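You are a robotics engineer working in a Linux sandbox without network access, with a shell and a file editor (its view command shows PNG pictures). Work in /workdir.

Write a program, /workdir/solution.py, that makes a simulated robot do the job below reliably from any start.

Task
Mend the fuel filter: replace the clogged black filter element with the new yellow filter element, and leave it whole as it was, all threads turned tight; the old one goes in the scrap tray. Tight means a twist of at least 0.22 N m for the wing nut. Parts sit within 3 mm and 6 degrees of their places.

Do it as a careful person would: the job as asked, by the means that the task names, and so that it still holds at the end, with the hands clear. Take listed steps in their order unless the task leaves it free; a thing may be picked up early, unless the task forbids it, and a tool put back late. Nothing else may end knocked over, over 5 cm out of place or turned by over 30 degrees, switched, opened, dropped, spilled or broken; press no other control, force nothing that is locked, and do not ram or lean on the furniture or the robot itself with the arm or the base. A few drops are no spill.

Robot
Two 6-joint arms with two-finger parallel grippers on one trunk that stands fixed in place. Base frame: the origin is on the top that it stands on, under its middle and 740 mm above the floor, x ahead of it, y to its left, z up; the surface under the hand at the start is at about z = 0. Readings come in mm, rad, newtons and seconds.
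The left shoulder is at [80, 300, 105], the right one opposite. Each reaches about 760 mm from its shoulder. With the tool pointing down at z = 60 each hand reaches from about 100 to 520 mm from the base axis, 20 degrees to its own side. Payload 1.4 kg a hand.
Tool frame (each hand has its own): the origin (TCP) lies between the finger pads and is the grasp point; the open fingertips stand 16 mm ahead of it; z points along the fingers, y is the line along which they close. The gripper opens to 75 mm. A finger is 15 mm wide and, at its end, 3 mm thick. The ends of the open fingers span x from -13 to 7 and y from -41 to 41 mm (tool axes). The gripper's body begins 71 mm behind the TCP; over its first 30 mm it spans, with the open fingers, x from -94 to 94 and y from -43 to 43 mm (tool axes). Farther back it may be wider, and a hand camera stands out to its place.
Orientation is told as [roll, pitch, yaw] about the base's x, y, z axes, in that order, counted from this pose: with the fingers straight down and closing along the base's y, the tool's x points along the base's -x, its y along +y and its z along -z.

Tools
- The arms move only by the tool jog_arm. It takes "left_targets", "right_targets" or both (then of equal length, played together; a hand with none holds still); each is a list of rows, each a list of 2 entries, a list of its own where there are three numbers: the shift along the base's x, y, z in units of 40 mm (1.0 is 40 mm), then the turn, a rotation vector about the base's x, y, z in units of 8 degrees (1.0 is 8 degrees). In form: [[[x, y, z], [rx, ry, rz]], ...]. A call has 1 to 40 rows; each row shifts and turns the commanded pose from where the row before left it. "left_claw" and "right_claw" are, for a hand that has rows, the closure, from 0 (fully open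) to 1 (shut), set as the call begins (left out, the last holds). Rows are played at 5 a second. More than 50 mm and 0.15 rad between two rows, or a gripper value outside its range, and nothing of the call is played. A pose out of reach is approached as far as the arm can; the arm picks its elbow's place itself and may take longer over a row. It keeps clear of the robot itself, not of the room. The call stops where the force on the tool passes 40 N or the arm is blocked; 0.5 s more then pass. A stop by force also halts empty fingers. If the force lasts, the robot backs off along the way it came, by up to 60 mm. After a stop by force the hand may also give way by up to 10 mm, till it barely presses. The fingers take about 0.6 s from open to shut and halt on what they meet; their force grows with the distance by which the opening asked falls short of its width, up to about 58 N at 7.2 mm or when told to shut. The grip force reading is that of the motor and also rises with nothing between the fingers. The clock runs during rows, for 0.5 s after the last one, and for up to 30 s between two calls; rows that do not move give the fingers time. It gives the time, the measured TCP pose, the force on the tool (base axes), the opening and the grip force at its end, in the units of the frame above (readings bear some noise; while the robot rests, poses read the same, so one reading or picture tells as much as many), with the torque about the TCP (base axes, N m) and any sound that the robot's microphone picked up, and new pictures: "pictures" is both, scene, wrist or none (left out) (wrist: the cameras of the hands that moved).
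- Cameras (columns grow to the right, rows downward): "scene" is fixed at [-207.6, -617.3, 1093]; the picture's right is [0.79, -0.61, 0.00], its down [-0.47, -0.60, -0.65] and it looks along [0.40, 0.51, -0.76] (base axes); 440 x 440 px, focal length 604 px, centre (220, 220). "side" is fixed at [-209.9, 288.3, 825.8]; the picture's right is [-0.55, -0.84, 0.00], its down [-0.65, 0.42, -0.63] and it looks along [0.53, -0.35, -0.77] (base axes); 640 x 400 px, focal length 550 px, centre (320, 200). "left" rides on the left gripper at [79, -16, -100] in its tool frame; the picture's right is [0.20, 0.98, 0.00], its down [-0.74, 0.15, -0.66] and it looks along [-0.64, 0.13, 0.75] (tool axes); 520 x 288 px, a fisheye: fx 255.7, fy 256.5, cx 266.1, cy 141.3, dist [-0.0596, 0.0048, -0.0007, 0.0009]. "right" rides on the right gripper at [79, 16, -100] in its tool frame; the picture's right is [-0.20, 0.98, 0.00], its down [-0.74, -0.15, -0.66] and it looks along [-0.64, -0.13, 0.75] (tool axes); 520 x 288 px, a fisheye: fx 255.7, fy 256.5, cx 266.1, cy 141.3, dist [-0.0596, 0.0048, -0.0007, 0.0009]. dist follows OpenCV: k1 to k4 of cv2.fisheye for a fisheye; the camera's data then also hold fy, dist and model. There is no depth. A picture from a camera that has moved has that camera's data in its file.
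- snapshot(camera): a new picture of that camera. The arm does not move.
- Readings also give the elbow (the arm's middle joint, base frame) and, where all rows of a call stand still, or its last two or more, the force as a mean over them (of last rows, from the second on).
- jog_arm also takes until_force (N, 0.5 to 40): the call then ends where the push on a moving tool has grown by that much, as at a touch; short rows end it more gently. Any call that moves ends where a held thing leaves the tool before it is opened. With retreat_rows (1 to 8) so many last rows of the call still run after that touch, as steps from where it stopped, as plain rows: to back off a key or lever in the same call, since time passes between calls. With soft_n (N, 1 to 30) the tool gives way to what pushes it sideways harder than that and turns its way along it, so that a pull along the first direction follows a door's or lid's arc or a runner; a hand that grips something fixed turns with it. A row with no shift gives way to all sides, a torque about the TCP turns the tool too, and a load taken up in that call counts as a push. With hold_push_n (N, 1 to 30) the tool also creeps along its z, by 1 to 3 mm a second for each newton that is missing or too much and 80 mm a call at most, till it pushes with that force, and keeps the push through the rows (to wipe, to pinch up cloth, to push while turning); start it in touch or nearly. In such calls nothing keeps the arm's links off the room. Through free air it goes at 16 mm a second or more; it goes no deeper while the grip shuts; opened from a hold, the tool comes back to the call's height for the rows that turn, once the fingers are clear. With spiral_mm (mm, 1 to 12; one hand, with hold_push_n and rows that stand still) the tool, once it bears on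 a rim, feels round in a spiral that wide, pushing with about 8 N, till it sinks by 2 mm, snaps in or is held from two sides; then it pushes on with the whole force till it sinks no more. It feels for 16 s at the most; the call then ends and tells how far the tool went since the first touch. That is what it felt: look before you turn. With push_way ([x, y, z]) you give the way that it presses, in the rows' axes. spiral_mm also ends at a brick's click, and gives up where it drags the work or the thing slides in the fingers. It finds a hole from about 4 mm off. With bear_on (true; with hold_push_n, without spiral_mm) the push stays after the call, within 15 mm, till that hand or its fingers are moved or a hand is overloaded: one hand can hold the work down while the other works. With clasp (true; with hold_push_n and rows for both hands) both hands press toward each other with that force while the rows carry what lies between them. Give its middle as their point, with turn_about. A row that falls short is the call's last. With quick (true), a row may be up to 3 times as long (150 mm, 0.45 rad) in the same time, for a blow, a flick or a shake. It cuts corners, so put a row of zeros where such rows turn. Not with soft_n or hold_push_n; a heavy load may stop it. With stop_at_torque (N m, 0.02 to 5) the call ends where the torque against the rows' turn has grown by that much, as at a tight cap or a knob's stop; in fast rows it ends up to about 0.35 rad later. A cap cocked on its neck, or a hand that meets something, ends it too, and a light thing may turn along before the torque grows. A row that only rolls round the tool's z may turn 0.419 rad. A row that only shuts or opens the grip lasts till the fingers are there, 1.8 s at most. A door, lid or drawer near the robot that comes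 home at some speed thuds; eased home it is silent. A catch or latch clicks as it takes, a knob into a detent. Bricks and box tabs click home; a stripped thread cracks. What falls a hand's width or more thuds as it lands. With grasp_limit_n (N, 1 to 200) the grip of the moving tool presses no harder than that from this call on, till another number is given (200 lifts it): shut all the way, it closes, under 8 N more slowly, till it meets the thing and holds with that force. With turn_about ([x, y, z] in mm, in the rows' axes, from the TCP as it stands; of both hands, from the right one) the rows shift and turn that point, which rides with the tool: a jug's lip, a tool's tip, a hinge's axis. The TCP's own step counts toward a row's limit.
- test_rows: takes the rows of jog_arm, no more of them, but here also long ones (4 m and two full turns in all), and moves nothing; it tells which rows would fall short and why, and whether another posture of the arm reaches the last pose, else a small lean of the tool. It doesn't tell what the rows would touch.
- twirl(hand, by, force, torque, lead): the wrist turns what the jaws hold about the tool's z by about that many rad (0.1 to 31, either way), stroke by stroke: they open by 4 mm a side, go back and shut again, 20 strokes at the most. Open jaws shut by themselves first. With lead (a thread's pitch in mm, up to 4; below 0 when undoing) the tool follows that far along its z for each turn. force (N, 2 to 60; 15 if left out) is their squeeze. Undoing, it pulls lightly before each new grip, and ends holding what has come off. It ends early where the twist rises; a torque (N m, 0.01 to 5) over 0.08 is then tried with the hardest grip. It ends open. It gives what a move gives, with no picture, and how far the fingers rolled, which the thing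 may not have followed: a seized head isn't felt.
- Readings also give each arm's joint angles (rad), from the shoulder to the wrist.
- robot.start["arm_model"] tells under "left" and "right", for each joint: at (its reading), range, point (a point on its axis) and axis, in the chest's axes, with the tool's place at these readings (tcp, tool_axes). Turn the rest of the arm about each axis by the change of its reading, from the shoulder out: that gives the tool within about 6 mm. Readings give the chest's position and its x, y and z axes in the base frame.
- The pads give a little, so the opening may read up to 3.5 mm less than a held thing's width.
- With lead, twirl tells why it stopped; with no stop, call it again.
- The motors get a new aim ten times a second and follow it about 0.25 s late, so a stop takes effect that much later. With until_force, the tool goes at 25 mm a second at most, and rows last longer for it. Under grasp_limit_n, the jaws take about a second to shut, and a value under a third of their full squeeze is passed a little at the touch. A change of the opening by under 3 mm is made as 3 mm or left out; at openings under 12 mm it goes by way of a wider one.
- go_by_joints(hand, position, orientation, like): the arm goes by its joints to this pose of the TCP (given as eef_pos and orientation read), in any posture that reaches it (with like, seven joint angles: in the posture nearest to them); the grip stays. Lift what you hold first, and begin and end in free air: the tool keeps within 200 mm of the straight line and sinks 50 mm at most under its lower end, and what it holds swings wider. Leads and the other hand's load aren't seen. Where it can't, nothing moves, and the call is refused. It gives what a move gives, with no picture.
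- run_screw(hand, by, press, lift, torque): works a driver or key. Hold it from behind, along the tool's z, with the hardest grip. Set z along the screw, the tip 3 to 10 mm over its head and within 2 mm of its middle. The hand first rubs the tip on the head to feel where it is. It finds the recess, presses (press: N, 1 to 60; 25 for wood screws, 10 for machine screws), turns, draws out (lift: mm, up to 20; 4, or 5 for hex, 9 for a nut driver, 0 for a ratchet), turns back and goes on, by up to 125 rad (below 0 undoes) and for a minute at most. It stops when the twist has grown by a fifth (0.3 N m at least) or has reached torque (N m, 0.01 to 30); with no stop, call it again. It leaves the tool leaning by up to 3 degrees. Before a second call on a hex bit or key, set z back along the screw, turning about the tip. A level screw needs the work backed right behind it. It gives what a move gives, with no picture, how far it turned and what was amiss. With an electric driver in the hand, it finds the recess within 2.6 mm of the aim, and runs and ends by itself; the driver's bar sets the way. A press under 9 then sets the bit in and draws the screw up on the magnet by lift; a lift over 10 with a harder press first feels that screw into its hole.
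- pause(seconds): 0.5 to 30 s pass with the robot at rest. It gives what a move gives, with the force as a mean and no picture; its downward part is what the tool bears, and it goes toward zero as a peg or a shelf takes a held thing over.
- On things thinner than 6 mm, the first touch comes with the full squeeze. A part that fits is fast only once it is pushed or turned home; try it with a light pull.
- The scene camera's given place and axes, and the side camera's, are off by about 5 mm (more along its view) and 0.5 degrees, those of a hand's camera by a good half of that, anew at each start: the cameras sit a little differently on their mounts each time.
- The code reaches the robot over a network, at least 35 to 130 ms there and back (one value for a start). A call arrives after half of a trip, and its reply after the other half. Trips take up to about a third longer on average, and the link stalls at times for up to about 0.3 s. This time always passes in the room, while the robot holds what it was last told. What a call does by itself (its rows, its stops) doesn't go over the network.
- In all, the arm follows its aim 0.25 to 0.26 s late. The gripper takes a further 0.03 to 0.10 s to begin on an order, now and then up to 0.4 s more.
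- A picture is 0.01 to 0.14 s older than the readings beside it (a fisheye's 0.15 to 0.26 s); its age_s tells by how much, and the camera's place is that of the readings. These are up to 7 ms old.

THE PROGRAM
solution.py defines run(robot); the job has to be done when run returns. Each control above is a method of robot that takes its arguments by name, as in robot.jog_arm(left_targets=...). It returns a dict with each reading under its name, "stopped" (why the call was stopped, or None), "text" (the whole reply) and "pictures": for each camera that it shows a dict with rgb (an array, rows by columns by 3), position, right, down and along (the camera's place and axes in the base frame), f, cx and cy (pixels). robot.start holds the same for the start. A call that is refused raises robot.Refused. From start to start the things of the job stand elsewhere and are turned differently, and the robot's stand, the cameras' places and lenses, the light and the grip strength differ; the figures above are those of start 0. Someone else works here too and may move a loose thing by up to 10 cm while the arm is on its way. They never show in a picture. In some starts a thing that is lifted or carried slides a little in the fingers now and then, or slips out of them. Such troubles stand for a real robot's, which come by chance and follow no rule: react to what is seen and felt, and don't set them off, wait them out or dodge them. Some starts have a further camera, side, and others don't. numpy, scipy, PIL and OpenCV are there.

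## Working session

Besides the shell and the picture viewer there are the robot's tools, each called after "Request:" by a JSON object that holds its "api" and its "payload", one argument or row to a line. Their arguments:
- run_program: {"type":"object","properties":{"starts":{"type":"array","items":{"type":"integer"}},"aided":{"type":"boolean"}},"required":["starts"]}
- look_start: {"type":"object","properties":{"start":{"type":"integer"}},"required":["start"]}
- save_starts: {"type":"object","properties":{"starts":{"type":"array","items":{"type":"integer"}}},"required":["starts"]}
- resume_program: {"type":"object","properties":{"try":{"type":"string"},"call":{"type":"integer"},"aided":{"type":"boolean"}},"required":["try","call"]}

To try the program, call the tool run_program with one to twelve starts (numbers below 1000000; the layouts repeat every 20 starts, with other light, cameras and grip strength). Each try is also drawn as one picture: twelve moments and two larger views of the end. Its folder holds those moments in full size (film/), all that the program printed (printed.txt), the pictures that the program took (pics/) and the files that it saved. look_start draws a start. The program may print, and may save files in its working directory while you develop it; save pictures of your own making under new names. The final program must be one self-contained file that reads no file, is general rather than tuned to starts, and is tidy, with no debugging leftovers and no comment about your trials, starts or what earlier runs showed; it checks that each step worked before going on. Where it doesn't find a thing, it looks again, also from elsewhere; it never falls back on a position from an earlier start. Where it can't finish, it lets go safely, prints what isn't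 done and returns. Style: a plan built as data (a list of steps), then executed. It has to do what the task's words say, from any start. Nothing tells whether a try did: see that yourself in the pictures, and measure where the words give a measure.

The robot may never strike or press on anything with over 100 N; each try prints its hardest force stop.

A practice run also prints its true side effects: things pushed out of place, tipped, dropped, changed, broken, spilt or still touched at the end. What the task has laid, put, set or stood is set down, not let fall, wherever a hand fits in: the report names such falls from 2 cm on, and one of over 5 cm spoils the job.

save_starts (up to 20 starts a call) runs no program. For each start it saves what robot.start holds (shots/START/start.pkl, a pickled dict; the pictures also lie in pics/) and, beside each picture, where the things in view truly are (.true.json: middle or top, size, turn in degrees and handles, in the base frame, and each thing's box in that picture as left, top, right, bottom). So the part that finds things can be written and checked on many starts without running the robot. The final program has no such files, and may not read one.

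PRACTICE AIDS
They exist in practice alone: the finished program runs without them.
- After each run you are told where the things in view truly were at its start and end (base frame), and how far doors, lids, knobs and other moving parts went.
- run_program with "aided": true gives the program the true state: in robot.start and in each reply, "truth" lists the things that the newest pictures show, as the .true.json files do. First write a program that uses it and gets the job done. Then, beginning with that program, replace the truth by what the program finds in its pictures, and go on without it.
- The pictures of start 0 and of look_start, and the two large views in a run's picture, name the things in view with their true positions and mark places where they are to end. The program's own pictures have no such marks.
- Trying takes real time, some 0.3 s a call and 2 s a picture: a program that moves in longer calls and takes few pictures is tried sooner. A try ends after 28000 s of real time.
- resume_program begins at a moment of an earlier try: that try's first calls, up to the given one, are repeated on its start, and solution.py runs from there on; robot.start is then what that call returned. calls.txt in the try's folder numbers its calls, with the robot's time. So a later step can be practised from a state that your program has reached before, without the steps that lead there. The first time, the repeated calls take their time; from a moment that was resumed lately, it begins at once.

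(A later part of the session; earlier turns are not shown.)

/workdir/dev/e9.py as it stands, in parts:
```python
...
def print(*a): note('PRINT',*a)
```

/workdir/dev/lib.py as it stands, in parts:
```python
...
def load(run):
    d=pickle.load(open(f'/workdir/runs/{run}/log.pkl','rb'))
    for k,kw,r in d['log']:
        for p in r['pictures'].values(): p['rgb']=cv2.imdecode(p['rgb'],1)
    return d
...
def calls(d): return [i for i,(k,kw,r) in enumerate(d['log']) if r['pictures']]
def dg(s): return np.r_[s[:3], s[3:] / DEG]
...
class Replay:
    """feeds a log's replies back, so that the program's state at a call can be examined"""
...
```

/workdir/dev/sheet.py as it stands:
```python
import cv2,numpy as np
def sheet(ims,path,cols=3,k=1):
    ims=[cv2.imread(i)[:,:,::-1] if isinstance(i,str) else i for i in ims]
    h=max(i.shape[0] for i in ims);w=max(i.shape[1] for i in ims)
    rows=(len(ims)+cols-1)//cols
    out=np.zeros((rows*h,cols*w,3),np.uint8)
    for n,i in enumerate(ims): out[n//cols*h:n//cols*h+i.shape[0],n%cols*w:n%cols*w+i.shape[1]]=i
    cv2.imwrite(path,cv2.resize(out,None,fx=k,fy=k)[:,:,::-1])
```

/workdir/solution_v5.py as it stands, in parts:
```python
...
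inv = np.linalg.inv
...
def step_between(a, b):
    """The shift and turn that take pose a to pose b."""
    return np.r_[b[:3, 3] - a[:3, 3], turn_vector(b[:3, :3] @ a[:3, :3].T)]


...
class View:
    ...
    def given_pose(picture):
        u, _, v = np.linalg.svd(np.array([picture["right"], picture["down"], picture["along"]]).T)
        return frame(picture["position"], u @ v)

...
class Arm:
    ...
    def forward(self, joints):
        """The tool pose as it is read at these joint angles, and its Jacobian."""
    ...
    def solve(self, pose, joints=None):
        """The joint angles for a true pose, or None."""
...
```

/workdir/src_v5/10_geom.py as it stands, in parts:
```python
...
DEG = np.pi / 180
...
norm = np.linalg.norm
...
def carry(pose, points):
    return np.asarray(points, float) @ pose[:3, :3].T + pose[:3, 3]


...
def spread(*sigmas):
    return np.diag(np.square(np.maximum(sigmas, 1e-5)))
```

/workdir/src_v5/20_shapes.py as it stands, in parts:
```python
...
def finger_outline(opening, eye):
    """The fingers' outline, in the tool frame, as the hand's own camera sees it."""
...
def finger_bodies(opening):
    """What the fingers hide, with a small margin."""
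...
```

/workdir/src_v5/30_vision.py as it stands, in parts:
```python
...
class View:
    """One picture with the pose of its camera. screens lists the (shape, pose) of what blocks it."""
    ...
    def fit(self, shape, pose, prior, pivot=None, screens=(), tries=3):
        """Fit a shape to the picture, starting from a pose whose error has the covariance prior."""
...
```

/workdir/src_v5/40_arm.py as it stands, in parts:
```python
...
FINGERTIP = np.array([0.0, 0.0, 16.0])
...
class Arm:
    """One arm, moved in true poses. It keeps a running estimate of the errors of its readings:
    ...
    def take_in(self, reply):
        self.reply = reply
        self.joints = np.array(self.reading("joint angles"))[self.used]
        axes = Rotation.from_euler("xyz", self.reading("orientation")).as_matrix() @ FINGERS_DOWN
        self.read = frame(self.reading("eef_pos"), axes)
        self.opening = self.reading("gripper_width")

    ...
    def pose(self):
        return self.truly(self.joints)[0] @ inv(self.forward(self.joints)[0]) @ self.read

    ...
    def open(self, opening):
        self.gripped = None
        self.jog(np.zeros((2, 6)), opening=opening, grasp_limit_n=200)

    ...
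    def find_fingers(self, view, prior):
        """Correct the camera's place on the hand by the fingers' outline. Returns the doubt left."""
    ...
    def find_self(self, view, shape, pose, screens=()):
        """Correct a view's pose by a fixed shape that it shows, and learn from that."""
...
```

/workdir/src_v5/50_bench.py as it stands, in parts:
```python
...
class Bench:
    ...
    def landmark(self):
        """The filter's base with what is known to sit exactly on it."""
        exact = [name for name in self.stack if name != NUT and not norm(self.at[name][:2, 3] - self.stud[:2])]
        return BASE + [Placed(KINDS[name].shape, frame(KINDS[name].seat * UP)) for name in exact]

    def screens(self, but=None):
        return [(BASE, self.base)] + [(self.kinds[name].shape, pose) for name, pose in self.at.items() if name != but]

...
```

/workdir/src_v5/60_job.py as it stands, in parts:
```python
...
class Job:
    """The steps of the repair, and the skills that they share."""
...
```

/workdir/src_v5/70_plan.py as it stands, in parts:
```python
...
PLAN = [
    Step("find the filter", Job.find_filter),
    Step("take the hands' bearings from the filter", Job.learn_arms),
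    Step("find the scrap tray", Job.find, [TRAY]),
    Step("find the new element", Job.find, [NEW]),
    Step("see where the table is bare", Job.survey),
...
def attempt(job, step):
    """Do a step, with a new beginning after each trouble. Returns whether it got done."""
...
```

View /tmp/a.png

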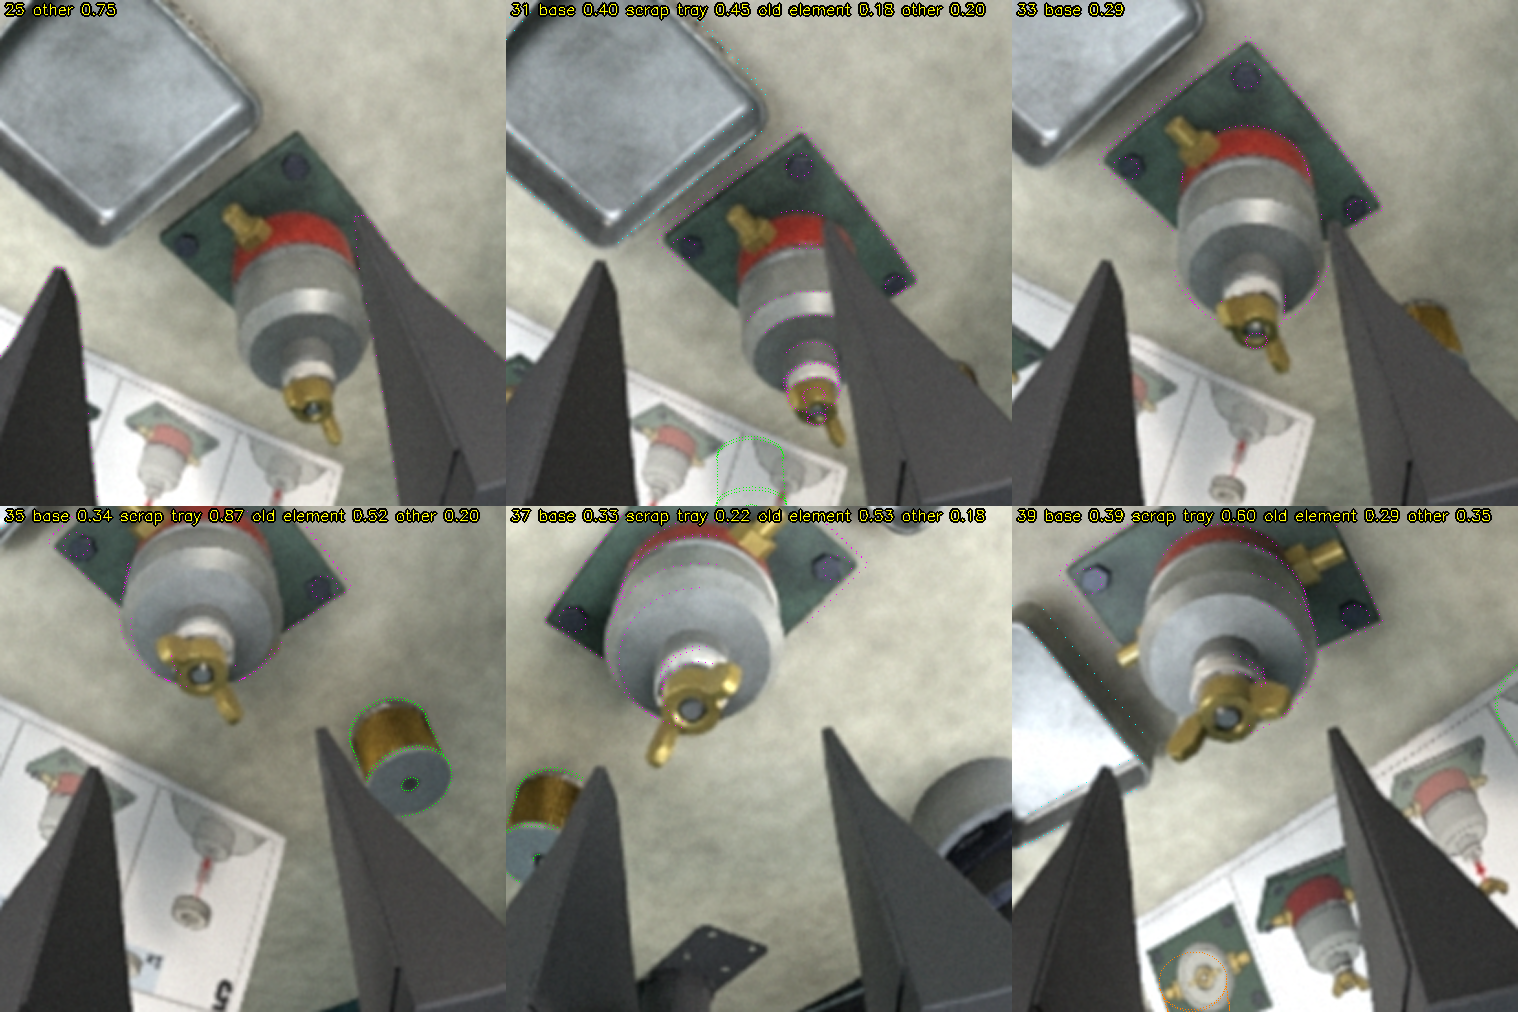

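```bash
cd /workdir && nproc && cat > dev/t17.py <<'EOF'
exec(open('/workdir/dev/lib.py').read())
import time
from multiprocessing import Pool
cv2.setNumThreads(1)
def one(run):
    global note
    note=lambda *a:None
    d=load(run);job=Job(Replay(d));out=[]
    shots={'left':[],'right':[]};beg={}
    fs=Arm.find_self
    def spy(self,view,*a):
        beg.setdefault(self.side,(self.errors,self.doubt));f=fs(self,view,*a);shots[self.side].append((self.reply,f.score));return f
    Arm.find_self=spy
    try:
        for st in PLAN[:2]: attempt(job,st)
    except Exception as e: 
        Arm.find_self=fs; return f'{run} {e!r}'
    Arm.find_self=fs
    b=job.bench
    for arm in job.arms:
        R=[r for r,_ in shots[arm.side]]
        if not R: continue
        arm.take_in(R[-1]);p0=carry(arm.pose,FINGERTIP);e0=arm.errors
        line=f'{run} {arm.side:5s} seq %.3f |'%np.mean([s for _,s in shots[arm.side]])
        res=[]
        t=time.process_time()
        for k in range(len(R)):
            arm.errors,arm.doubt=beg[arm.side]
            if MODE: arm.errors=e0
            sc=[]
            for r in R[k:]+R[:k]:
                arm.take_in(r);pose=arm.pose
                v=View(r['pictures'][arm.side],pose@arm.mount,[(finger_bodies(arm.opening),pose)])
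                sc.append(arm.find_self(v,b.landmark(),b.base,b.screens()[1:]).score)
            arm.take_in(R[-1]);res.append((np.mean(sc),carry(arm.pose,FINGERTIP)-p0))
        line+=' '.join('%.3f(%.1f)'%(s,norm(p)) for s,p in res)+' best %s cpu %.1f'%(max(res,key=lambda r:r[0])[1].round(1),time.process_time()-t)
        out.append(line)
    return '\n'.join(out)
MODE=int(sys.argv[1])
runs=sorted(os.path.basename(os.path.dirname(f)) for p in sys.argv[2:] for f in glob.glob(f'/workdir/runs/{p}*/log.pkl'))
with Pool(min(4,os.cpu_count())) as P:
    for l in P.imap(one,runs): print(l,flush=True)
EOF
OMP_NUM_THREADS=1 python3 dev/t17.py 0 026 029 032; OMP_NUM_THREADS=1 python3 dev/t17.py 1 032
```

```text
2
026_start54 left  seq 0.470 |0.470(0.0) 0.475(0.5) 0.461(1.4) 0.453(1.1) best [ 0.1 -0.5 -0.2] cpu 1.3
026_start54 right seq 0.574 |0.574(0.0) 0.583(0.2) 0.586(0.1) 0.585(0.3) 0.581(0.2) 0.586(0.2) best [ 0.1 -0.   0. ] cpu 2.5
026_start56 left  seq 0.568 |0.568(0.0) 0.573(0.2) 0.572(0.4) 0.573(0.4) 0.589(0.4) 0.559(0.3) best [-0.  -0.2 -0.3] cpu 2.5
026_start56 right seq 0.560 |0.560(0.0) 0.540(0.8) 0.547(0.7) 0.543(0.7) 0.548(0.5) 0.549(0.7) best [0. 0. 0.] cpu 3.0
026_start57 left  seq 0.558 |0.558(0.0) 0.552(0.3) 0.558(0.2) 0.549(0.3) 0.578(0.3) 0.558(0.3) best [ 0.2 -0.   0.2] cpu 2.9
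026_start57 right seq 0.534 |0.534(0.0) 0.543(0.2) 0.526(0.5) 0.529(0.4) 0.542(0.4) 0.538(0.5) best [0.2 0.  0.2] cpu 2.9
026_start59 left  seq 0.498 |0.498(0.0) 0.495(0.1) 0.496(0.4) 0.479(0.5) 0.517(0.4) 0.492(0.6) best [-0.1 -0.2 -0.4] cpu 2.7
026_start59 right seq 0.521 |0.521(0.0) 0.497(0.1) 0.498(0.4) 0.515(0.2) 0.504(0.3) best [0. 0. 0.] cpu 2.0
026_start60 left  seq 0.551 |0.551(0.0) 0.548(0.5) 0.538(0.2) 0.549(0.3) 0.531(0.3) 0.549(0.2) best [0. 0. 0.] cpu 2.7
026_start60 right seq 0.453 |0.453(0.0) 0.485(1.3) 0.500(1.8) 0.513(1.7) best [-0.6 -1.4  0.7] cpu 1.2
026_start61 left  seq 0.455 |0.455(0.0) 0.457(0.7) 0.457(1.1) 0.478(0.7) 0.459(1.0) 0.464(0.7) best [ 0.2 -0.4 -0.5] cpu 2.4
026_start61 right seq 0.495 |0.495(0.0) 0.488(0.5) 0.501(2.4) 0.496(2.2) best [-0.7 -2.1  1. ] cpu 1.2
029_start62 left  seq 0.566 |0.566(0.0) 0.570(0.4) 0.546(0.5) 0.562(0.5) 0.568(1.2) best [ 0.1 -0.2  0.3] cpu 1.8
029_start62 right seq 0.559 |0.559(0.0) 0.557(0.3) 0.552(0.3) 0.551(0.5) 0.582(0.3) 0.564(0.2) best [ 0.2  0.2 -0. ] cpu 2.5
029_start63 left  seq 0.500 |0.500(0.0) 0.500(0.3) 0.508(0.7) 0.510(0.5) 0.484(0.5) 0.501(0.3) best [ 0.4 -0.2 -0.2] cpu 3.0
029_start63 right seq 0.540 |0.540(0.0) 0.542(0.5) 0.522(0.4) 0.537(0.3) best [-0.1  0.5 -0.3] cpu 1.4
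029_start64 left  seq 0.531 |0.531(0.0) 0.529(1.2) 0.523(1.1) 0.569(1.0) best [ 0.1  0.5 -0.8] cpu 1.2
029_start64 right seq 0.580 |0.580(0.0) 0.593(0.2) 0.586(0.3) 0.574(0.2) 0.592(0.3) 0.589(0.3) best [ 0.1  0.1 -0.1] cpu 2.3
029_start66 left  seq 0.550 |0.550(0.0) 0.535(0.5) 0.537(0.8) 0.540(0.5) 0.558(0.5) 0.549(0.5) best [-0.2  0.4 -0.2] cpu 3.0
029_start66 right seq 0.461 |0.461(0.0) 0.452(0.2) 0.469(0.3) 0.460(0.6) best [-0.3  0.   0.1] cpu 1.3
029_start67 left  seq 0.521 |0.521(0.0) 0.505(0.4) 0.529(0.4) 0.527(0.2) 0.538(0.3) 0.523(0.2) best [ 0.3  0.1 -0.1] cpu 2.8
029_start67 right seq 0.458 |0.458(0.0) 0.414(3.0) 0.410(2.9) 0.461(0.7) best [ 0.2 -0.3 -0.6] cpu 1.3
029_start68 left  seq 0.567 |0.567(0.0) 0.571(0.3) 0.557(0.3) 0.572(0.5) 0.567(0.7) 0.572(0.4) best [ 0.1 -0.1 -0.4] cpu 2.5
029_start68 right seq 0.555 |0.555(0.0) 0.547(0.1) 0.531(0.4) 0.532(0.4) 0.532(0.1) 0.547(0.1) best [0. 0. 0.] cpu 2.8
029_start69 left  seq 0.503 |0.503(0.0) 0.516(0.3) 0.506(0.5) 0.494(0.5) 0.499(0.7) 0.510(0.6) best [ 0.1 -0.2 -0.1] cpu 2.5
029_start69 right seq 0.494 |0.494(0.0) 0.448(1.9) 0.439(2.1) 0.495(0.6) best [-0.3 -0.4 -0.3] cpu 1.5
029_start70 left  seq 0.522 |0.522(0.0) 0.536(0.5) 0.524(0.9) 0.528(0.6) 0.513(0.7) best [ 0.3 -0.3 -0.4] cpu 2.0
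029_start70 right seq 0.511 |0.511(0.0) 0.522(0.3) 0.520(0.3) 0.527(0.4) 0.508(0.4) 0.523(0.4) best [-0.2  0.3 -0.1] cpu 2.5
029_start71 left  seq 0.511 |0.511(0.0) 0.506(0.6) 0.541(0.2) 0.517(0.9) best [-0.  -0.2 -0.1] cpu 1.5
029_start71 right seq 0.451 |0.451(0.0) 0.427(0.7) 0.431(1.0) 0.452(0.8) 0.446(0.8) best [ 0.3  0.4 -0.6] cpu 2.1
029_start72 left  seq 0.499 |0.499(0.0) 0.514(0.2) 0.505(1.0) 0.529(0.3) best [-0.1 -0.1 -0.3] cpu 1.2
029_start72 right seq 0.562 |0.562(0.0) 0.567(0.4) 0.561(0.3) 0.563(0.4) 0.561(0.3) 0.564(0.1) best [0.3 0.3 0. ] cpu 2.4
029_start75 left  seq 0.511 |0.511(0.0) 0.494(0.4) 0.513(0.8) 0.519(0.4) 0.495(0.7) best [ 0.3 -0.2 -0.1] cpu 1.9
029_start75 right seq 0.537 |0.537(0.0) 0.537(0.4) 0.541(0.4) 0.533(0.4) 0.528(0.4) 0.544(0.3) best [ 0.1  0.1 -0.2] cpu 2.5
029_start78 left  seq 0.569 |0.569(0.0) 0.567(0.2) 0.576(0.4) 0.574(0.2) 0.571(0.4) 0.573(0.3) best [ 0.  -0.1 -0.4] cpu 2.8
029_start78 right seq 0.514 |0.514(0.0) 0.518(0.4) 0.524(0.5) 0.519(0.4) best [ 0.2  0.1 -0.5] cpu 1.2
032_start113 left  seq 0.523 |0.523(0.0) 0.530(0.3) 0.551(0.3) 0.539(0.3) 0.545(0.6) 0.554(0.4) best [ 0.1  0.4 -0. ] cpu 2.5
032_start113 right seq 0.551 |0.551(0.0) 0.542(1.0) 0.532(0.3) 0.574(0.3) 0.538(0.4) best [ 0.2  0.2 -0.2] cpu 2.1
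032_start114 left  seq 0.468 |0.468(0.0) 0.455(0.7) 0.440(2.1) 0.460(1.2) best [0. 0. 0.] cpu 1.4
032_start114 right seq 0.488 |0.488(0.0) 0.500(0.4) 0.503(0.2) 0.520(0.6) 0.499(0.4) 0.506(0.2) best [-0.1  0.2 -0.6] cpu 2.7
032_start117 left  seq 0.478 |0.478(0.0) 0.483(0.1) 0.486(0.4) 0.476(0.3) 0.482(0.2) 0.490(0.8) best [-0.6 -0.5 -0.3] cpu 3.1
032_start117 right seq 0.338 |0.338(0.0) 0.514(7.8) 0.505(7.8) 0.506(7.7) 0.505(7.7) 0.505(7.9) best [-3.4 -2.6  6.5] cpu 2.8
032_start113 left  seq 0.523 |0.530(0.2) 0.518(0.5) 0.540(0.5) 0.545(0.4) 0.553(0.6) 0.543(0.3) best [ 0.1  0.5 -0.4] cpu 2.5
032_start113 right seq 0.551 |0.551(0.1) 0.553(0.6) 0.558(0.4) 0.566(0.4) 0.556(0.4) best [ 0.   0.2 -0.3] cpu 1.9
032_start114 left  seq 0.468 |0.478(0.4) 0.467(0.5) 0.452(1.5) 0.481(0.6) best [-0.2  0.1 -0.5] cpu 1.4
032_start114 right seq 0.488 |0.516(0.3) 0.502(0.4) 0.514(0.4) 0.519(0.5) 0.502(0.2) 0.504(0.3) best [ 0.1  0.1 -0.4] cpu 2.4
032_start117 left  seq 0.478 |0.503(0.3) 0.483(0.4) 0.475(0.3) 0.483(0.1) 0.484(0.3) 0.495(0.3) best [-0.2 -0.1  0.2] cpu 2.4
032_start117 right seq 0.338 |0.533(8.0) 0.528(8.0) 0.547(7.7) 0.526(7.8) 0.529(7.9) 0.536(7.8) best [-2.6 -2.2  7. ] cpu 2.3
```

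```bash
cd /workdir && python3 - <<'EOF'
for run,a,b in (('031_start117',1085,1125),('031_start114',665,724)):
    L=[l.split() for l in open(f'runs/{run}/calls.txt') if l[0].isdigit()]
    t={int(l[0]):float(l[1]) for l in L}
    print(run,' '.join(f'{c}:{t[c]-t[c-1]:.1f}' for c in range(a,b)))
EOF
cat > solution.py <<'EOF'
def run(robot):
    print("\n".join(l for l in robot.start["text"].split("\n") if not any(k in l for k in ("joint", "chest", "elbow")))[:1200])
    for side in ("left", "right"):
        robot.snapshot(camera=side)
EOF
```

```text
031_start117 1085:1.4 1086:1.3 1087:1.4 1088:1.3 1089:1.4 1090:1.3 1091:1.4 1092:1.1 1093:1.2 1094:0.7 1095:1.0 1096:1.2 1097:1.5 1098:0.8 1099:8.0 1100:5.8 1101:0.8 1102:1.0 1103:1.2 1104:1.1 1105:1.2 1106:1.1 1107:1.0 1108:3.3 1109:3.3 1110:2.6 1111:1.3 1112:1.0 1113:1.7 1114:0.8 1115:1.0 1116:1.1 1117:1.2 1118:1.2 1119:1.1 1120:0.9 1121:3.4 1122:3.3 1123:2.4 1124:1.3
031_start114 665:2.8 666:0.9 667:3.4 668:1.4 669:8.6 670:7.8 671:1.2 672:1.0 673:2.7 674:1.0 675:3.4 676:3.4 677:3.4 678:1.4 679:8.6 680:1.9 681:0.9 682:1.0 683:1.0 684:1.0 685:1.2 686:0.9 687:1.0 688:1.0 689:1.0 690:1.0 691:1.0 692:1.0 693:0.9 694:1.0 695:1.0 696:1.0 697:1.1 698:1.0 699:1.0 700:0.9 701:1.0 702:1.2 703:0.8 704:2.7 705:1.0 706:3.4 707:3.3 708:1.4 709:4.4 710:1.2 711:0.8 712:2.7 713:1.0 714:3.3 715:1.5 716:9.4 717:3.8 718:0.9 719:1.0 720:1.0 721:1.0 722:1.2 723:0.8
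```

Request:
{"api": "resume_program", "payload": {
  "try": "031_start113",
  "call": 188,
  "aided": true
}}

```text
start 113: the program ran to its end; ended at 449 s after 2 calls; force stops 0; side effects: ff lid is still touched; picture: runs/033_start113/film.png
truly, at the start (base frame, mm): yellow filter element middle [129.0, 107.0, 25.0], turned 172.0 degrees; filter lid middle [253.0, -38.0, 73.0], turned -94.0 degrees; nylon sealing washer middle [253.0, -38.0, 105.0], turned -94.0 degrees; wing nut middle [253.0, -38.0, 120.0], turned -94.0 degrees; scrap top [227.0, -181.0, 4.0], turned -88.0 degrees; pump barrel middle [312.0, -309.0, 36.0], turned -94.0 degrees; pump barrel middle [267.0, -306.0, 36.0], turned -94.0 degrees; pump barrel middle [222.0, -303.0, 36.0], turned -94.0 degrees; delivery valve middle [308.0, -365.0, 23.0], turned -94.0 degrees; delivery valve middle [263.0, -362.0, 23.0], turned -94.0 degrees; parts board middle [239.0, -382.0, 22.0], turned -94.0 degrees; delivery valve middle [218.0, -359.0, 23.0], turned -94.0 degrees; pump barrel middle [177.0, -300.0, 36.0], turned -94.0 degrees; copper washer middle [305.0, -417.0, 21.0], turned -94.0 degrees; copper washer middle [260.0, -414.0, 21.0], turned -94.0 degrees; delivery valve middle [174.0, -356.0, 23.0], turned -94.0 degrees
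truly, at the end (base frame, mm): yellow filter element middle [129.0, 107.0, 25.0], turned 172.0 degrees; filter lid middle [253.0, -37.0, 73.0], turned -97.0 degrees; nylon sealing washer middle [253.0, -37.0, 105.0], turned -97.0 degrees; wing nut middle [238.0, 83.0, 10.0], turned -137.0 degrees; scrap top [227.0, -181.0, 4.0], turned -88.0 degrees; pump barrel middle [267.0, -306.0, 36.0], turned -94.0 degrees; pump barrel middle [312.0, -309.0, 36.0], turned -94.0 degrees; pump barrel middle [222.0, -303.0, 36.0], turned -94.0 degrees; delivery valve middle [263.0, -362.0, 23.0], turned -94.0 degrees; delivery valve middle [308.0, -365.0, 23.0], turned -94.0 degrees; delivery valve middle [218.0, -359.0, 23.0], turned -94.0 degrees; parts board middle [239.0, -382.0, 22.0], turned -94.0 degrees; copper washer middle [260.0, -414.0, 21.0], turned -94.0 degrees; copper washer middle [305.0, -417.0, 21.0], turned -94.0 degrees; pump barrel middle [177.0, -300.0, 36.0], turned -94.0 degrees; copper washer middle [215.0, -411.0, 21.0], turned -94.0 degrees
clock: 448.8
left_eef_pos: [251.3, -50.4, 125.4]
left_orientation: [0.007, -0.169, -1.103]
left_contact_force: [0.3, -0.4, 1.0]
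left_mean force: [-0.02, -0.48, -0.12]
left_wrist_torque: [-0.05, -0.04, 0.0]
left_gripper_width: 23.2
left_grasp_force: 31.2
right_eef_pos: [277.7, -341.7, 163.0]
right_orientation: [-0.005, 0.014, -0.162]
right_contact_force: [-0.8, 0.9, -0.5]
right_mean force: [-0.49, 0.66, -0.49]
right_wrist_torque: [-0.04, 0.0, -0.03]
right_gripper_width: 43.8
right_grasp_force: 0.0
```

Request:
{"api": "resume_program", "payload": {
  "try": "031_start114",
  "call": 680,
  "aided": true
}}

```text
start 114: the program ran to its end; ended at 1334 s after 2 calls; force stops 1, the hardest at 40 N; side effects: ff nut is still touched; picture: runs/034_start114/film.png
truly, at the start (base frame, mm): yellow filter element middle [210.0, 104.0, 25.0], turned -9.0 degrees; filter lid middle [248.0, -84.0, 73.0], turned -85.0 degrees; nylon sealing washer middle [248.0, -84.0, 105.0], turned -85.0 degrees; wing nut middle [248.0, -84.0, 120.0], turned -85.0 degrees; scrap top [184.0, -230.0, 4.0], turned -94.0 degrees; pump barrel middle [347.0, -344.0, 36.0], turned -85.0 degrees; pump barrel middle [302.0, -348.0, 36.0], turned -85.0 degrees; delivery valve middle [351.0, -400.0, 23.0], turned -85.0 degrees; pump barrel middle [257.0, -351.0, 36.0], turned -85.0 degrees; delivery valve middle [306.0, -403.0, 23.0], turned -85.0 degrees; copper washer middle [355.0, -452.0, 21.0], turned -85.0 degrees; parts board middle [286.0, -427.0, 22.0], turned -85.0 degrees; delivery valve middle [262.0, -407.0, 23.0], turned -85.0 degrees; copper washer middle [311.0, -455.0, 21.0], turned -85.0 degrees; pump barrel middle [212.0, -355.0, 36.0], turned -85.0 degrees; valve spring middle [359.0, -501.0, 22.0], turned -85.0 degrees
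truly, at the end (base frame, mm): yellow filter element middle [249.0, -84.0, 43.0], turned -27.0 degrees; filter lid middle [248.0, -84.0, 73.0], turned -74.0 degrees; nylon sealing washer middle [249.0, -84.0, 105.0], turned -77.0 degrees; wing nut middle [248.0, -84.0, 120.0], turned 33.0 degrees; clogged black filter element middle [184.0, -230.0, 29.0], turned -38.0 degrees; scrap top [184.0, -230.0, 4.0], turned -94.0 degrees; scrap tray middle [184.0, -230.0, 15.0], turned -94.0 degrees; pump barrel middle [257.0, -351.0, 36.0], turned -85.0 degrees; pump barrel middle [302.0, -348.0, 36.0], turned -85.0 degrees; pump barrel middle [212.0, -355.0, 36.0], turned -85.0 degrees; pump barrel middle [347.0, -344.0, 36.0], turned -85.0 degrees; fuel filter leaflet middle [552.0, -24.0, 133.0], turned -91.0 degrees; delivery valve middle [262.0, -407.0, 23.0], turned -85.0 degrees; delivery valve middle [306.0, -403.0, 23.0], turned -85.0 degrees; delivery valve middle [217.0, -410.0, 23.0], turned -85.0 degrees; parts board middle [286.0, -427.0, 22.0], turned -85.0 degrees
clock: 1333.9
left_eef_pos: [278.4, 347.7, 166.7]
left_orientation: [0.023, -0.052, 0.071]
left_contact_force: [-0.1, -0.3, 0.0]
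left_wrist_torque: [-0.02, 0.01, 0.02]
left_gripper_width: 51.5
left_grasp_force: 0.0
right_eef_pos: [245.1, -82.5, 126.9]
right_orientation: [0.033, -0.038, 0.552]
right_contact_force: [0.2, 1.1, 0.6]
right_wrist_torque: [0.05, 0.08, 0.02]
right_gripper_width: 16.7
right_grasp_force: 56.4
stops so far: 1, the hardest at 40 N
stopped in row 7 (right hand): the force on the tool passed its limit at 40 N (the readings are from after the stop); the commanded pose is now the measured one
```

Request:
{"api": "resume_program", "payload": {
  "try": "031_start117",
  "call": 1110,
  "aided": true
}}

```text
start 117: the program ran to its end; ended at 2833 s after 2 calls; force stops 0; side effects: none; picture: runs/035_start117/film.png
truly, at the start (base frame, mm): yellow filter element middle [241.0, 148.0, 25.0], turned -25.0 degrees; filter lid middle [243.0, -22.0, 73.0], turned -96.0 degrees; nylon sealing washer middle [243.0, -22.0, 105.0], turned -96.0 degrees; wing nut middle [243.0, -22.0, 120.0], turned -96.0 degrees; scrap top [240.0, -164.0, 4.0], turned -95.0 degrees; pump barrel middle [293.0, -295.0, 36.0], turned -96.0 degrees; delivery valve middle [287.0, -351.0, 23.0], turned -96.0 degrees; pump barrel middle [248.0, -291.0, 36.0], turned -96.0 degrees; copper washer middle [282.0, -403.0, 21.0], turned -96.0 degrees; delivery valve middle [242.0, -346.0, 23.0], turned -96.0 degrees; pump barrel middle [203.0, -286.0, 36.0], turned -96.0 degrees; copper washer middle [237.0, -398.0, 21.0], turned -96.0 degrees; parts board middle [217.0, -366.0, 22.0], turned -96.0 degrees; valve spring middle [276.0, -452.0, 22.0], turned -96.0 degrees; delivery valve middle [197.0, -342.0, 23.0], turned -96.0 degrees; scrap tray middle [240.0, -164.0,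 15.0], turned -95.0 degrees
truly, at the end (base frame, mm): yellow filter element middle [241.0, 148.0, 25.0], turned -25.0 degrees; filter lid middle [243.0, -22.0, 73.0], turned -96.0 degrees; nylon sealing washer middle [243.0, -22.0, 105.0], turned -96.0 degrees; wing nut middle [154.0, 114.0, 10.0], turned 78.0 degrees; scrap top [240.0, -164.0, 4.0], turned -95.0 degrees; pump barrel middle [248.0, -291.0, 36.0], turned -96.0 degrees; pump barrel middle [293.0, -295.0, 36.0], turned -96.0 degrees; delivery valve middle [242.0, -346.0, 23.0], turned -96.0 degrees; delivery valve middle [287.0, -351.0, 23.0], turned -96.0 degrees; pump barrel middle [203.0, -286.0, 36.0], turned -96.0 degrees; copper washer middle [237.0, -398.0, 21.0], turned -96.0 degrees; copper washer middle [282.0, -403.0, 21.0], turned -96.0 degrees; parts board middle [217.0, -366.0, 22.0], turned -96.0 degrees; delivery valve middle [197.0, -342.0, 23.0], turned -96.0 degrees; copper washer middle [192.0, -393.0, 21.0], turned -96.0 degrees; pump barrel middle [158.0, -281.0, 36.0], turned -96.0 degrees
clock: 2832.4
left_eef_pos: [237.2, -28.4, 132.0]
left_orientation: [0.016, -0.145, -1.101]
left_contact_force: [1.2, 0.0, -0.1]
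left_mean force: [-0.12, 1.26, -0.6]
left_wrist_torque: [-0.14, 0.15, 0.05]
left_gripper_width: 7.4
left_grasp_force: 31.0
right_eef_pos: [264.8, -345.5, 185.1]
right_orientation: [-0.039, -0.188, -0.173]
right_contact_force: [-1.4, 0.3, -1.2]
right_mean force: [-0.63, 0.36, -0.99]
right_wrist_torque: [0.01, -0.02, -0.03]
right_gripper_width: 43.7
right_grasp_force: 0.1
```

```bash
cd /workdir && cp solution_v5.py solution.py && cat > dev/t18.py <<'EOF'
exec(open('/workdir/dev/lib.py').read())
import json
note=lambda *a:None
d=load('032_start117');job=Job(Replay(d))
m0={a.side:a.mount for a in job.arms}
shots={'left':[],'right':[]};beg={}
fs=Arm.find_self
def spy(self,view,*a):
    beg.setdefault(self.side,(self.errors,self.doubt));f=fs(self,view,*a);shots[self.side].append(self.reply);return f
Arm.find_self=spy
for st in PLAN[:2]: attempt(job,st)
Arm.find_self=fs;b=job.bench
for arm,nums in zip(job.arms,((14,16,19,22,25,27),(41,43,46,48,52,54))):
    arm.take_in(shots[arm.side][-1]);p0=carry(arm.pose,FINGERTIP)
    R=list(zip(shots[arm.side],nums))
    for k in range(6):
        arm.errors,arm.doubt=beg[arm.side];sc=[]
        for r,n in R[k:]+R[:k]:
            arm.take_in(r);f=f'/workdir/runs/031_start117/pics/{n:03d}_{arm.side}'
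            p=json.load(open(f+'.json'));p['rgb']=cv2.imread(f+'.png')[:,:,::-1].copy()
            new=View.given_pose(p)@inv(m0[arm.side])
            arm.joints=arm.joints+np.linalg.solve(arm.forward(arm.joints)[1],step_between(arm.read,new));arm.read=new
            pose=arm.pose;v=View(p,pose@arm.mount,[(finger_bodies(arm.opening),pose)])
            sc.append(arm.find_self(v,b.landmark(),b.base,b.screens()[1:]).score)
        arm.take_in(shots[arm.side][-1]);print(arm.side,k,np.round(sc,2),'%.3f'%np.mean(sc),carry(arm.pose,FINGERTIP)-p0)
d=load('032_start114')
for i,(k,kw,r) in list(enumerate(d['log']))[-45:]:
    print(i+1,len(kw.get('right_targets',[])),r['right_eef_pos'],r['right_orientation'][2],r['right_gripper_width'],r['right_contact_force'],r['right_wrist_torque'][2])
EOF
python3 dev/t18.py; ls runs/034_start114/pics | tail -5
```

```text
left 0 [0.46 0.42 0.5  0.4  0.5  0.49] 0.461 [-0.16  0.25 -0.01]
left 1 [0.41 0.5  0.38 0.5  0.46 0.39] 0.440 [ 0.85 -2.18 -1.03]
left 2 [0.5  0.37 0.5  0.5  0.41 0.42] 0.451 [-0.28 -0.59 -0.88]
left 3 [0.36 0.53 0.49 0.4  0.42 0.54] 0.456 [ 0.02  0.07 -0.9 ]
left 4 [0.54 0.48 0.48 0.43 0.52 0.35] 0.467 [-0.05  0.56 -0.29]
left 5 [0.51 0.44 0.4  0.54 0.35 0.53] 0.461 [-0.59 -0.24 -0.65]
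right 0 [0.38 0.29 0.27 0.37 0.36 0.4 ] 0.344 [-1.57 -0.58 -0.36]
right 1 [0.41 0.55 0.52 0.5  0.54 0.42] 0.489 [-2.77 -2.37  5.83]
right 2 [0.44 0.54 0.5  0.54 0.45 0.44] 0.483 [-3.24 -2.87  6.43]
right 3 [0.51 0.53 0.55 0.45 0.43 0.55] 0.502 [-3.21 -2.07  6.45]
right 4 [0.45 0.54 0.47 0.44 0.54 0.55] 0.498 [-3.02 -2.4   6.96]
right 5 [0.48 0.47 0.46 0.54 0.55 0.51] 0.502 [-2.87 -2.7   7.12]
620 2 [246.0, -82.0, 129.9] 2.45 16.9 [0.1, -1.1, -0.4] -0.04
621 26 [246.3, -81.0, 131.4] -0.742 16.9 [0.7, 0.9, -0.8] 0.02
622 2 [246.0, -80.8, 131.5] -0.742 57.8 [1.1, 0.7, 1.0] 0.01
623 1 [246.0, -80.8, 131.5] -0.742 57.8 [0.5, 0.1, 0.7] 0.05
624 10 [248.3, -81.8, 129.8] 2.423 57.8 [-0.1, 0.5, 0.4] 0.0
625 2 [248.4, -81.8, 129.8] 2.423 57.8 [0.5, 0.6, 0.3] -0.01
626 14 [247.2, -83.0, 129.3] 2.426 57.8 [0.8, 1.0, 0.7] -0.02
627 14 [246.4, -82.2, 128.3] 2.426 57.8 [0.9, 0.0, 0.1] -0.05
628 2 [246.1, -82.2, 128.0] 2.43 16.9 [0.4, -1.2, 0.5] -0.02
629 26 [246.2, -80.6, 129.6] -0.74 16.9 [1.4, 1.6, 3.2] 0.07
630 2 [245.9, -80.1, 129.5] -0.745 58.0 [0.6, 0.9, 0.4] 0.01
631 1 [245.9, -80.1, 129.5] -0.745 58.0 [1.2, 0.8, 0.6] 0.05
632 10 [248.7, -81.4, 128.5] 2.432 58.0 [-2.1, -3.7, -2.1] -0.04
633 2 [248.3, -81.1, 128.6] 2.437 58.0 [0.2, 0.1, -0.8] -0.01
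634 14 [246.7, -81.7, 128.6] 2.442 58.0 [0.3, -1.3, -1.2] -0.05
635 14 [246.8, -82.2, 129.1] 2.44 58.0 [-0.3, 0.7, -0.1] 0.0
636 2 [246.0, -82.2, 129.1] 2.438 16.9 [-0.1, 2.3, 0.0] 0.02
637 26 [246.1, -80.5, 130.2] -0.736 16.9 [1.6, -0.2, 1.6] 0.09
638 2 [245.2, -81.0, 129.7] -0.745 58.3 [0.3, 0.9, 0.3] 0.04
639 1 [245.2, -81.0, 129.7] -0.745 58.3 [1.1, 0.8, 0.6] 0.01
640 10 [248.4, -83.1, 128.2] 2.445 58.3 [-2.1, -2.4, -2.4] -0.05
641 2 [248.2, -83.0, 128.3] 2.445 58.3 [-0.5, -0.1, -0.6] -0.02
642 14 [246.8, -81.5, 128.0] 2.449 58.3 [-0.4, -0.9, -0.9] -0.02
643 14 [245.5, -83.9, 126.4] 2.447 58.3 [0.1, -0.8, -0.4] 0.02
644 14 [247.5, -81.8, 128.5] 2.45 58.3 [0.3, -0.5, -1.4] -0.03
645 2 [246.8, -82.3, 128.4] 2.45 16.7 [-0.2, -0.1, 0.7] 0.0
646 40 [245.4, -83.3, 128.7] 0.756 16.7 [-1.3, -1.1, -0.1] 0.05
647 36 [244.8, -79.6, 129.8] -0.733 16.7 [3.1, 2.8, 2.4] 0.06
648 2 [245.2, -79.6, 128.7] -0.747 57.6 [1.1, 1.1, 0.7] -0.01
649 1 [245.3, -79.6, 128.7] -0.747 57.6 [0.4, 0.5, 0.6] -0.01
650 10 [250.3, -80.2, 125.1] 2.438 57.6 [0.8, 1.0, -0.1] 0.02
651 2 [250.3, -80.2, 125.1] 2.438 57.6 [0.7, 0.1, -0.8] -0.01
652 14 [248.0, -80.1, 126.3] 2.444 57.6 [1.0, 0.1, 0.6] 0.08
653 14 [246.7, -83.7, 126.7] 2.442 57.6 [-0.2, 0.1, 0.8] -0.01
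654 14 [245.5, -82.2, 125.4] 2.44 57.6 [0.9, 0.6, -0.9] -0.04
655 2 [245.7, -81.6, 126.3] 2.442 16.7 [0.5, 0.1, -0.2] 0.03
656 40 [246.2, -82.5, 126.8] 0.745 16.1 [-4.2, -1.7, -0.7] -0.02
657 36 [246.3, -82.0, 127.0] 0.501 15.8 [0.7, -1.3, 0.0] -0.01
658 2 [246.3, -81.9, 127.0] 0.499 15.8 [0.4, -0.2, 1.5] 0.07
659 2 [246.5, -82.0, 127.0] 0.496 15.8 [0.9, 0.2, 0.9] 0.21
660 2 [246.6, -82.0, 127.0] 0.48 15.8 [1.2, 0.9, 2.9] 0.38
661 2 [246.5, -82.0, 127.1] 0.452 15.8 [2.0, 1.2, 2.7] 0.45
662 2 [247.1, -82.4, 126.4] 0.402 58.3 [0.6, 0.3, 0.6] 0.07
663 1 [247.1, -82.4, 126.4] 0.402 58.3 [0.7, 0.7, -0.1] 0.07
664 19 [264.0, -340.6, 163.9] -0.217 58.3 [-1.5, 0.7, -1.3] -0.01
742_left.json
742_left.png
743_right.json
743_right.png
```

```bash
cd /workdir && cat > dev/t19.py <<'EOF'
exec(open('/workdir/dev/lib.py').read())
import json
note=lambda *a:None
d=load('032_start117');arm=Arm(Replay(d),'left');m0=arm.mount
ops=[d['log'][c-1][2]['left_gripper_width'] for c in (5,7,9)];print(ops)
prior=spread(3,3,3,*[0.3*DEG]*3)
for n,o in zip((7,9,12),ops):
    f=f'/workdir/runs/031_start117/pics/{n:03d}_left'
    p=json.load(open(f+'.json'));p['rgb']=cv2.imread(f+'.png')[:,:,::-1].copy();arm.opening=o
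    own=View(p,arm.mount);fit=own.fit(finger_outline(o,arm.mount[:3,3]),np.eye(4),prior,arm.mount[:3,3])
    prior=arm.find_fingers(View(p),prior);print(n,'%.2f'%fit.score,dg(step_between(m0,arm.mount)))
# the size of the corrections on other starts, in camera axes
for f in sorted(glob.glob('/workdir/runs/0[23]*/log.pkl'))[-45:]:
    run=f.split('/')[3]
    try: d=load(run)
    except Exception: continue
    out=run
    for side in ('left','right'):
        R=[r for k,kw,r in d['log'] if side in r['pictures']][:3]
        if len(R)<3 or 'arm_model' not in d['start']: continue
        arm=Arm(Replay(d),side);m0=arm.mount;prior=spread(3,3,3,*[0.3*DEG]*3);sc=[]
        for r in R:
            arm.take_in(r);p=r['pictures'][side]
            sc.append(View(p,arm.mount).fit(finger_outline(arm.opening,arm.mount[:3,3]),np.eye(4),prior,arm.mount[:3,3]).score)
            prior=arm.find_fingers(View(p),prior)
        out+=f'  {side} {np.round(sc,2)} {(inv(m0)@arm.mount)[:3,3].round(1)}'
    print(out)
EOF
python3 dev/t19.py
```

```text
[74.9, 25.0, 55.0]
7 0.51 [ 1.29 -4.42 -0.59  0.3  -0.13 -0.12]
9 0.07 [ 1.29 -4.42 -0.59  0.3  -0.13 -0.12]
12 0.09 [ 1.29 -4.42 -0.59  0.3  -0.13 -0.12]
022_start51  left [0.84 0.81 0.84] [ 2.7 -0.5  5. ]  right [0.83 0.86 0.8 ] [-1.2 -1.7 -1.9]
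022_start52  left [0.78 0.78 0.76] [ 2.1 -4.3 -7. ]  right [0.75 0.72 0.72] [-2.  -0.4 -2.3]
022_start53  left [0.83 0.71 0.86] [ 3.9  1.6 -1.3]  right [0.85 0.73 0.8 ] [-1.4 -1.4  0.2]
023_start11  left [0.79 0.81 0.81] [-0.5 -0.2  0.1]  right [0.77 0.84 0.72] [-0.1 -1.5 -5.1]
023_start2  left [0.81 0.8  0.8 ] [1.9 0.7 2.3]  right [0.84 0.73 0.82] [-3.7 -1.1 -2.4]
024_start13  left [0.75 0.69 0.79] [ 3.7 -4.  -1.2]  right [0.85 0.8  0.83] [-3.1 -1.9  0.1]
024_start2  left [0.82 0.81 0.82] [1.9 0.7 2.3]  right [0.83 0.74 0.84] [-3.7 -1.1 -2.5]
024_start7  left [0.84 0.73 0.84] [ 1.4  1.1 -1.9]  right [0.75 0.8  0.72] [-3.   0.9  5.9]
025_start54  left [0.82 0.82 0.78] [ 1.3 -0.2  0.3]  right [0.8  0.76 0.73] [-3.6 -1.2  5.6]
025_start55  left [0.84 0.78 0.82] [ 2.8 -2.1  4.9]  right [0.82 0.75 0.69] [-3.6  0.1  4.2]
025_start56  left [0.82 0.83 0.84] [ 1.2 -1.2 -5.9]  right [0.78 0.76 0.74] [-5.1 -0.1  3.3]
025_start57  left [0.75 0.77 0.85] [ 1.9  1.4 -6.4]  right [0.73 0.76 0.71] [-1.2  1.   1.1]
025_start58  left [0.79 0.77 0.78] [ 1.9 -3.4 -3.9]  right [0.79 0.74 0.74] [-2.5 -0.1 -3.4]
025_start59  left [0.81 0.73 0.79] [ 0.6 -3.5 -6.7]  right [0.81 0.74 0.67] [-1.8  0.2  1.4]
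026_start54  left [0.83 0.82 0.76] [ 1.2 -0.1  0.3]  right [0.81 0.75 0.73] [-3.7 -1.2  5.6]
026_start56  left [0.82 0.83 0.84] [ 1.2 -1.2 -5.9]  right [0.78 0.77 0.74] [-5.1 -0.1  3.3]
026_start57  left [0.75 0.77 0.84] [ 1.9  1.4 -6.5]  right [0.77 0.77 0.7 ] [-1.2  1.   1. ]
026_start59  left [0.81 0.73 0.79] [ 0.6 -3.5 -6.7]  right [0.8  0.75 0.65] [-1.9  0.2  1.4]
026_start60  left [0.85 0.8  0.81] [1.9 1.  3.2]  right [0.81 0.77 0.7 ] [-1.5 -3.   1.9]
026_start61  left [0.78 0.81 0.83] [ 0.6 -2.3  4.3]  right [0.73 0.72 0.82] [-1.5  0.2  4.5]
027_start42  left [0.81 0.74 0.77] [ 2.9 -0.5  1.5]  right [0.82 0.68 0.8 ] [-1.9 -3.3  4.1]
027_start47  left [0.84 0.8  0.83] [-3.7 -2.8  0. ]  right [0.72 0.76 0.71] [-4.9 -1.  -3.3]
027_start50  left [0.83 0.83 0.8 ] [ 1.8 -1.5  2.6]  right [0.82 0.78 0.75] [-2.   1.3  5.8]
027_start54  left [0.82 0.82 0.77] [ 1.3 -0.1  0.3]  right [0.8  0.76 0.73] [-3.7 -1.2  5.6]
027_start56  left [0.83 0.84 0.85] [ 1.2 -1.2 -5.9]  right [0.77 0.77 0.74] [-5.2 -0.1  3.3]
027_start59  left [0.79 0.73 0.79] [ 0.7 -3.6 -6.7]  right [0.8  0.74 0.66] [-1.9  0.2  1.4]
028_start42  left [0.81 0.75 0.75] [ 2.8 -0.5  1.5]  right [0.81 0.67 0.8 ] [-1.8 -3.3  4.1]
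028_start53  left [0.84 0.72 0.85] [ 3.9  1.6 -1.3]  right [0.85 0.74 0.81] [-1.4 -1.4  0.2]
028_start60  left [0.83 0.8  0.79] [1.9 1.  3.1]  right [0.81 0.77 0.71] [-1.5 -3.   1.9]
028_start65  left [0.83 0.64 0.84] [ 3.3 -0.5  6.5]  right [0.85 0.77 0.81] [-4.4 -1.5 -2.8]
029_start62  left [0.85 0.8  0.8 ] [-0.3 -0.8  0.1]  right [0.83 0.74 0.77] [-3.3  0.4  0.4]
029_start63  left [0.83 0.8  0.83] [0.1 0.1 2.4]  right [0.79 0.83 0.77] [ 0.8 -2.   0.2]
029_start64  left [0.85 0.78 0.79] [-0.1 -4.2 -3.4]  right [0.87 0.8  0.8 ] [-4.6  2.8  1.6]
029_start66  left [0.85 0.72 0.81] [ 1.9 -4.6 -0.6]  right [0.77 0.73 0.76] [-4.6 -1.5 -0.6]
029_start67  left [0.81 0.78 0.84] [-1.7 -0.6 -0.4]  right [0.74 0.74 0.72] [-3.5 -0.5  7. ]
029_start68  left [0.85 0.78 0.83] [ 0.2 -1.6  0.4]  right [0.81 0.74 0.75] [-3.3  0.   1.6]
029_start69  left [0.78 0.77 0.8 ] [-2.8 -2.6  2.5]  right [0.77 0.81 0.69] [-0.8 -0.3 -1.9]
029_start70  left [0.83 0.83 0.81] [ 2.3 -3.   3. ]  right [0.77 0.72 0.76] [-1.4 -0.4  1.2]
029_start71  left [0.83 0.82 0.83] [ 2.6 -2.3  3.9]  right [0.78 0.74 0.7 ] [ 2.4 -1.6 -1. ]
029_start72  left [0.86 0.79 0.81] [ 0.2 -3.1  1.9]  right [0.84 0.74 0.75] [-5.5 -1.5  3.7]
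029_start75  left [0.8  0.82 0.8 ] [2.1 0.4 3. ]  right [0.77 0.77 0.68] [-0.4 -1.2 -5.3]
029_start78  left [0.81 0.8  0.84] [-2.9 -0.5 -3.7]  right [0.83 0.78 0.79] [-2.4 -2.5  4.5]
032_start113  left [0.81 0.73 0.84] [ 1.7 -2.9 -1. ]  right [0.85 0.73 0.81] [0.7 3.8 2.7]
032_start114  left [0.79 0.83 0.74] [ 1.  -5.5 -0.7]  right [0.73 0.76 0.69] [-0.9 -2.6  3.1]
032_start117  left [0.8  0.71 0.81] [-0.4 -2.8 11.1]  right [0.75 0.75 0.68] [-1.  -2.9 -1. ]
```

```bash
cd /workdir && cat dev/ed.py; grep -n "anchored" src/*.py; sed -n 42,84p src/60_job.py; sed -n 332,345p src/60_job.py
```

```text
def sub(f,a,b):
    s=open(f).read(); assert s.count(a)==1,(f,s.count(a),a); open(f,'w').write(s.replace(a,b))
def meth(f,name,new):
    """replace a method (up to the next def/comment of the same depth)"""
    import re
    s=open(f).read(); i=s.index('    def '+name+'(')
    m=re.search(r'\n(    def |    @|    # ----|\n[^ \n])',s[i+10:]); j=i+10+m.start() if m else len(s)
    open(f,'w').write(s[:i]+new.strip('\n')+'\n'+s[j:])
G,SH,P,V,A,B,J,PL=['src/%s.py'%n for n in('10_geom','20_shapes','25_parts','30_vision','40_arm','50_bench','60_job','70_plan')]
src/30_vision.py:14:        self.anchored = False
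src/60_job.py:56:            view.anchored = fit.score >= 0.3
src/60_job.py:78:                if view.anchored:
src/60_job.py:363:                if not self.look().anchored:
            views[name] = View(picture, frame(shift) @ View.given_pose(picture))
        return views

    def look(self):
        """A view from the working hand. It corrects the hand's pose and that of the part in it."""
        arm, bench = self.arm, self.bench
        view = arm.look()
        screens = bench.screens()[1:]
        if self.held:
            self.check_grasp(view)
            view.screens.append((KINDS[self.held].shape, arm.pose @ self.grasp))
        if norm((arm.pose[:3, 3] - bench.stud)[:2]) < 130 and arm.pose[2, 3] > 60:
            fit = arm.find_self(view, bench.landmark(), bench.base, screens)
            note('   self', dg(fit.step), '%.2f' % fit.score, fit.count)  #D
            view.anchored = fit.score >= 0.3
        return view

    def take_bearings(self, arm):
        """View the filter from several sides, from which the arm learns its own errors."""
        stud, views = self.bench.stud, []
        bearing = arm.bearing(stud)
        if not arm.reaches(hand_pose(stud + 160 * UP, bearing, 0.55)):
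            return
        self.use(arm)
        over = upright(stud, bearing)
        self.travel(carry(over, (-100, 0, 155)), bearing, 0.05)
        prior = spread(3, 3, 3, *[0.3 * DEG] * 3)
        for opening in (75, 25, 55):
            arm.open(opening)
            prior = arm.find_fingers(arm.look(), prior)
        for ahead, height, twist in VIEWPOINTS:
            tips = carry(over, (ahead, 0, height))
            lean = arm.least_lean(tips, bearing + twist, 0.05)
            if lean is not None and (ahead or views):
                self.travel(tips, bearing + twist, lean)
                view = self.look()
                if view.anchored:
                    views.append(view)
        if len(views) >= 3:
            self.ready.insert(0, arm)
            self.views += views

    def check_grasp(self, view):
        self.travel(carry(self.grip_pose(self.held, foot, yaw, lean), FINGERTIP), yaw, lean)

    def close_on(self, name, force):
        arm, kind = self.arm, self.kinds[name]
        arm.grip(force)
        note('  grip', name, arm.opening, arm.reading('grasp_force'))  #D
        if not kind.width - 4 < arm.opening < kind.width + (0.1 if name == WASHER else 2):
            arm.open(self.gape(name))
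            raise Trouble(f"the fingers missed the {name}")

    def take_over(self, name):
        """From now on the part goes with the hand. The pads have centred and squared it."""
        grasp = inv(self.arm.pose) @ self.bench.at.pop(name) @ self.kinds[name].rest
        grasp = motion(np.r_[0, 0, 0, np.cross(grasp[:3, 2], grasp[:3, 2] * [1, 0, 1])], FINGERTIP) @ grasp
```

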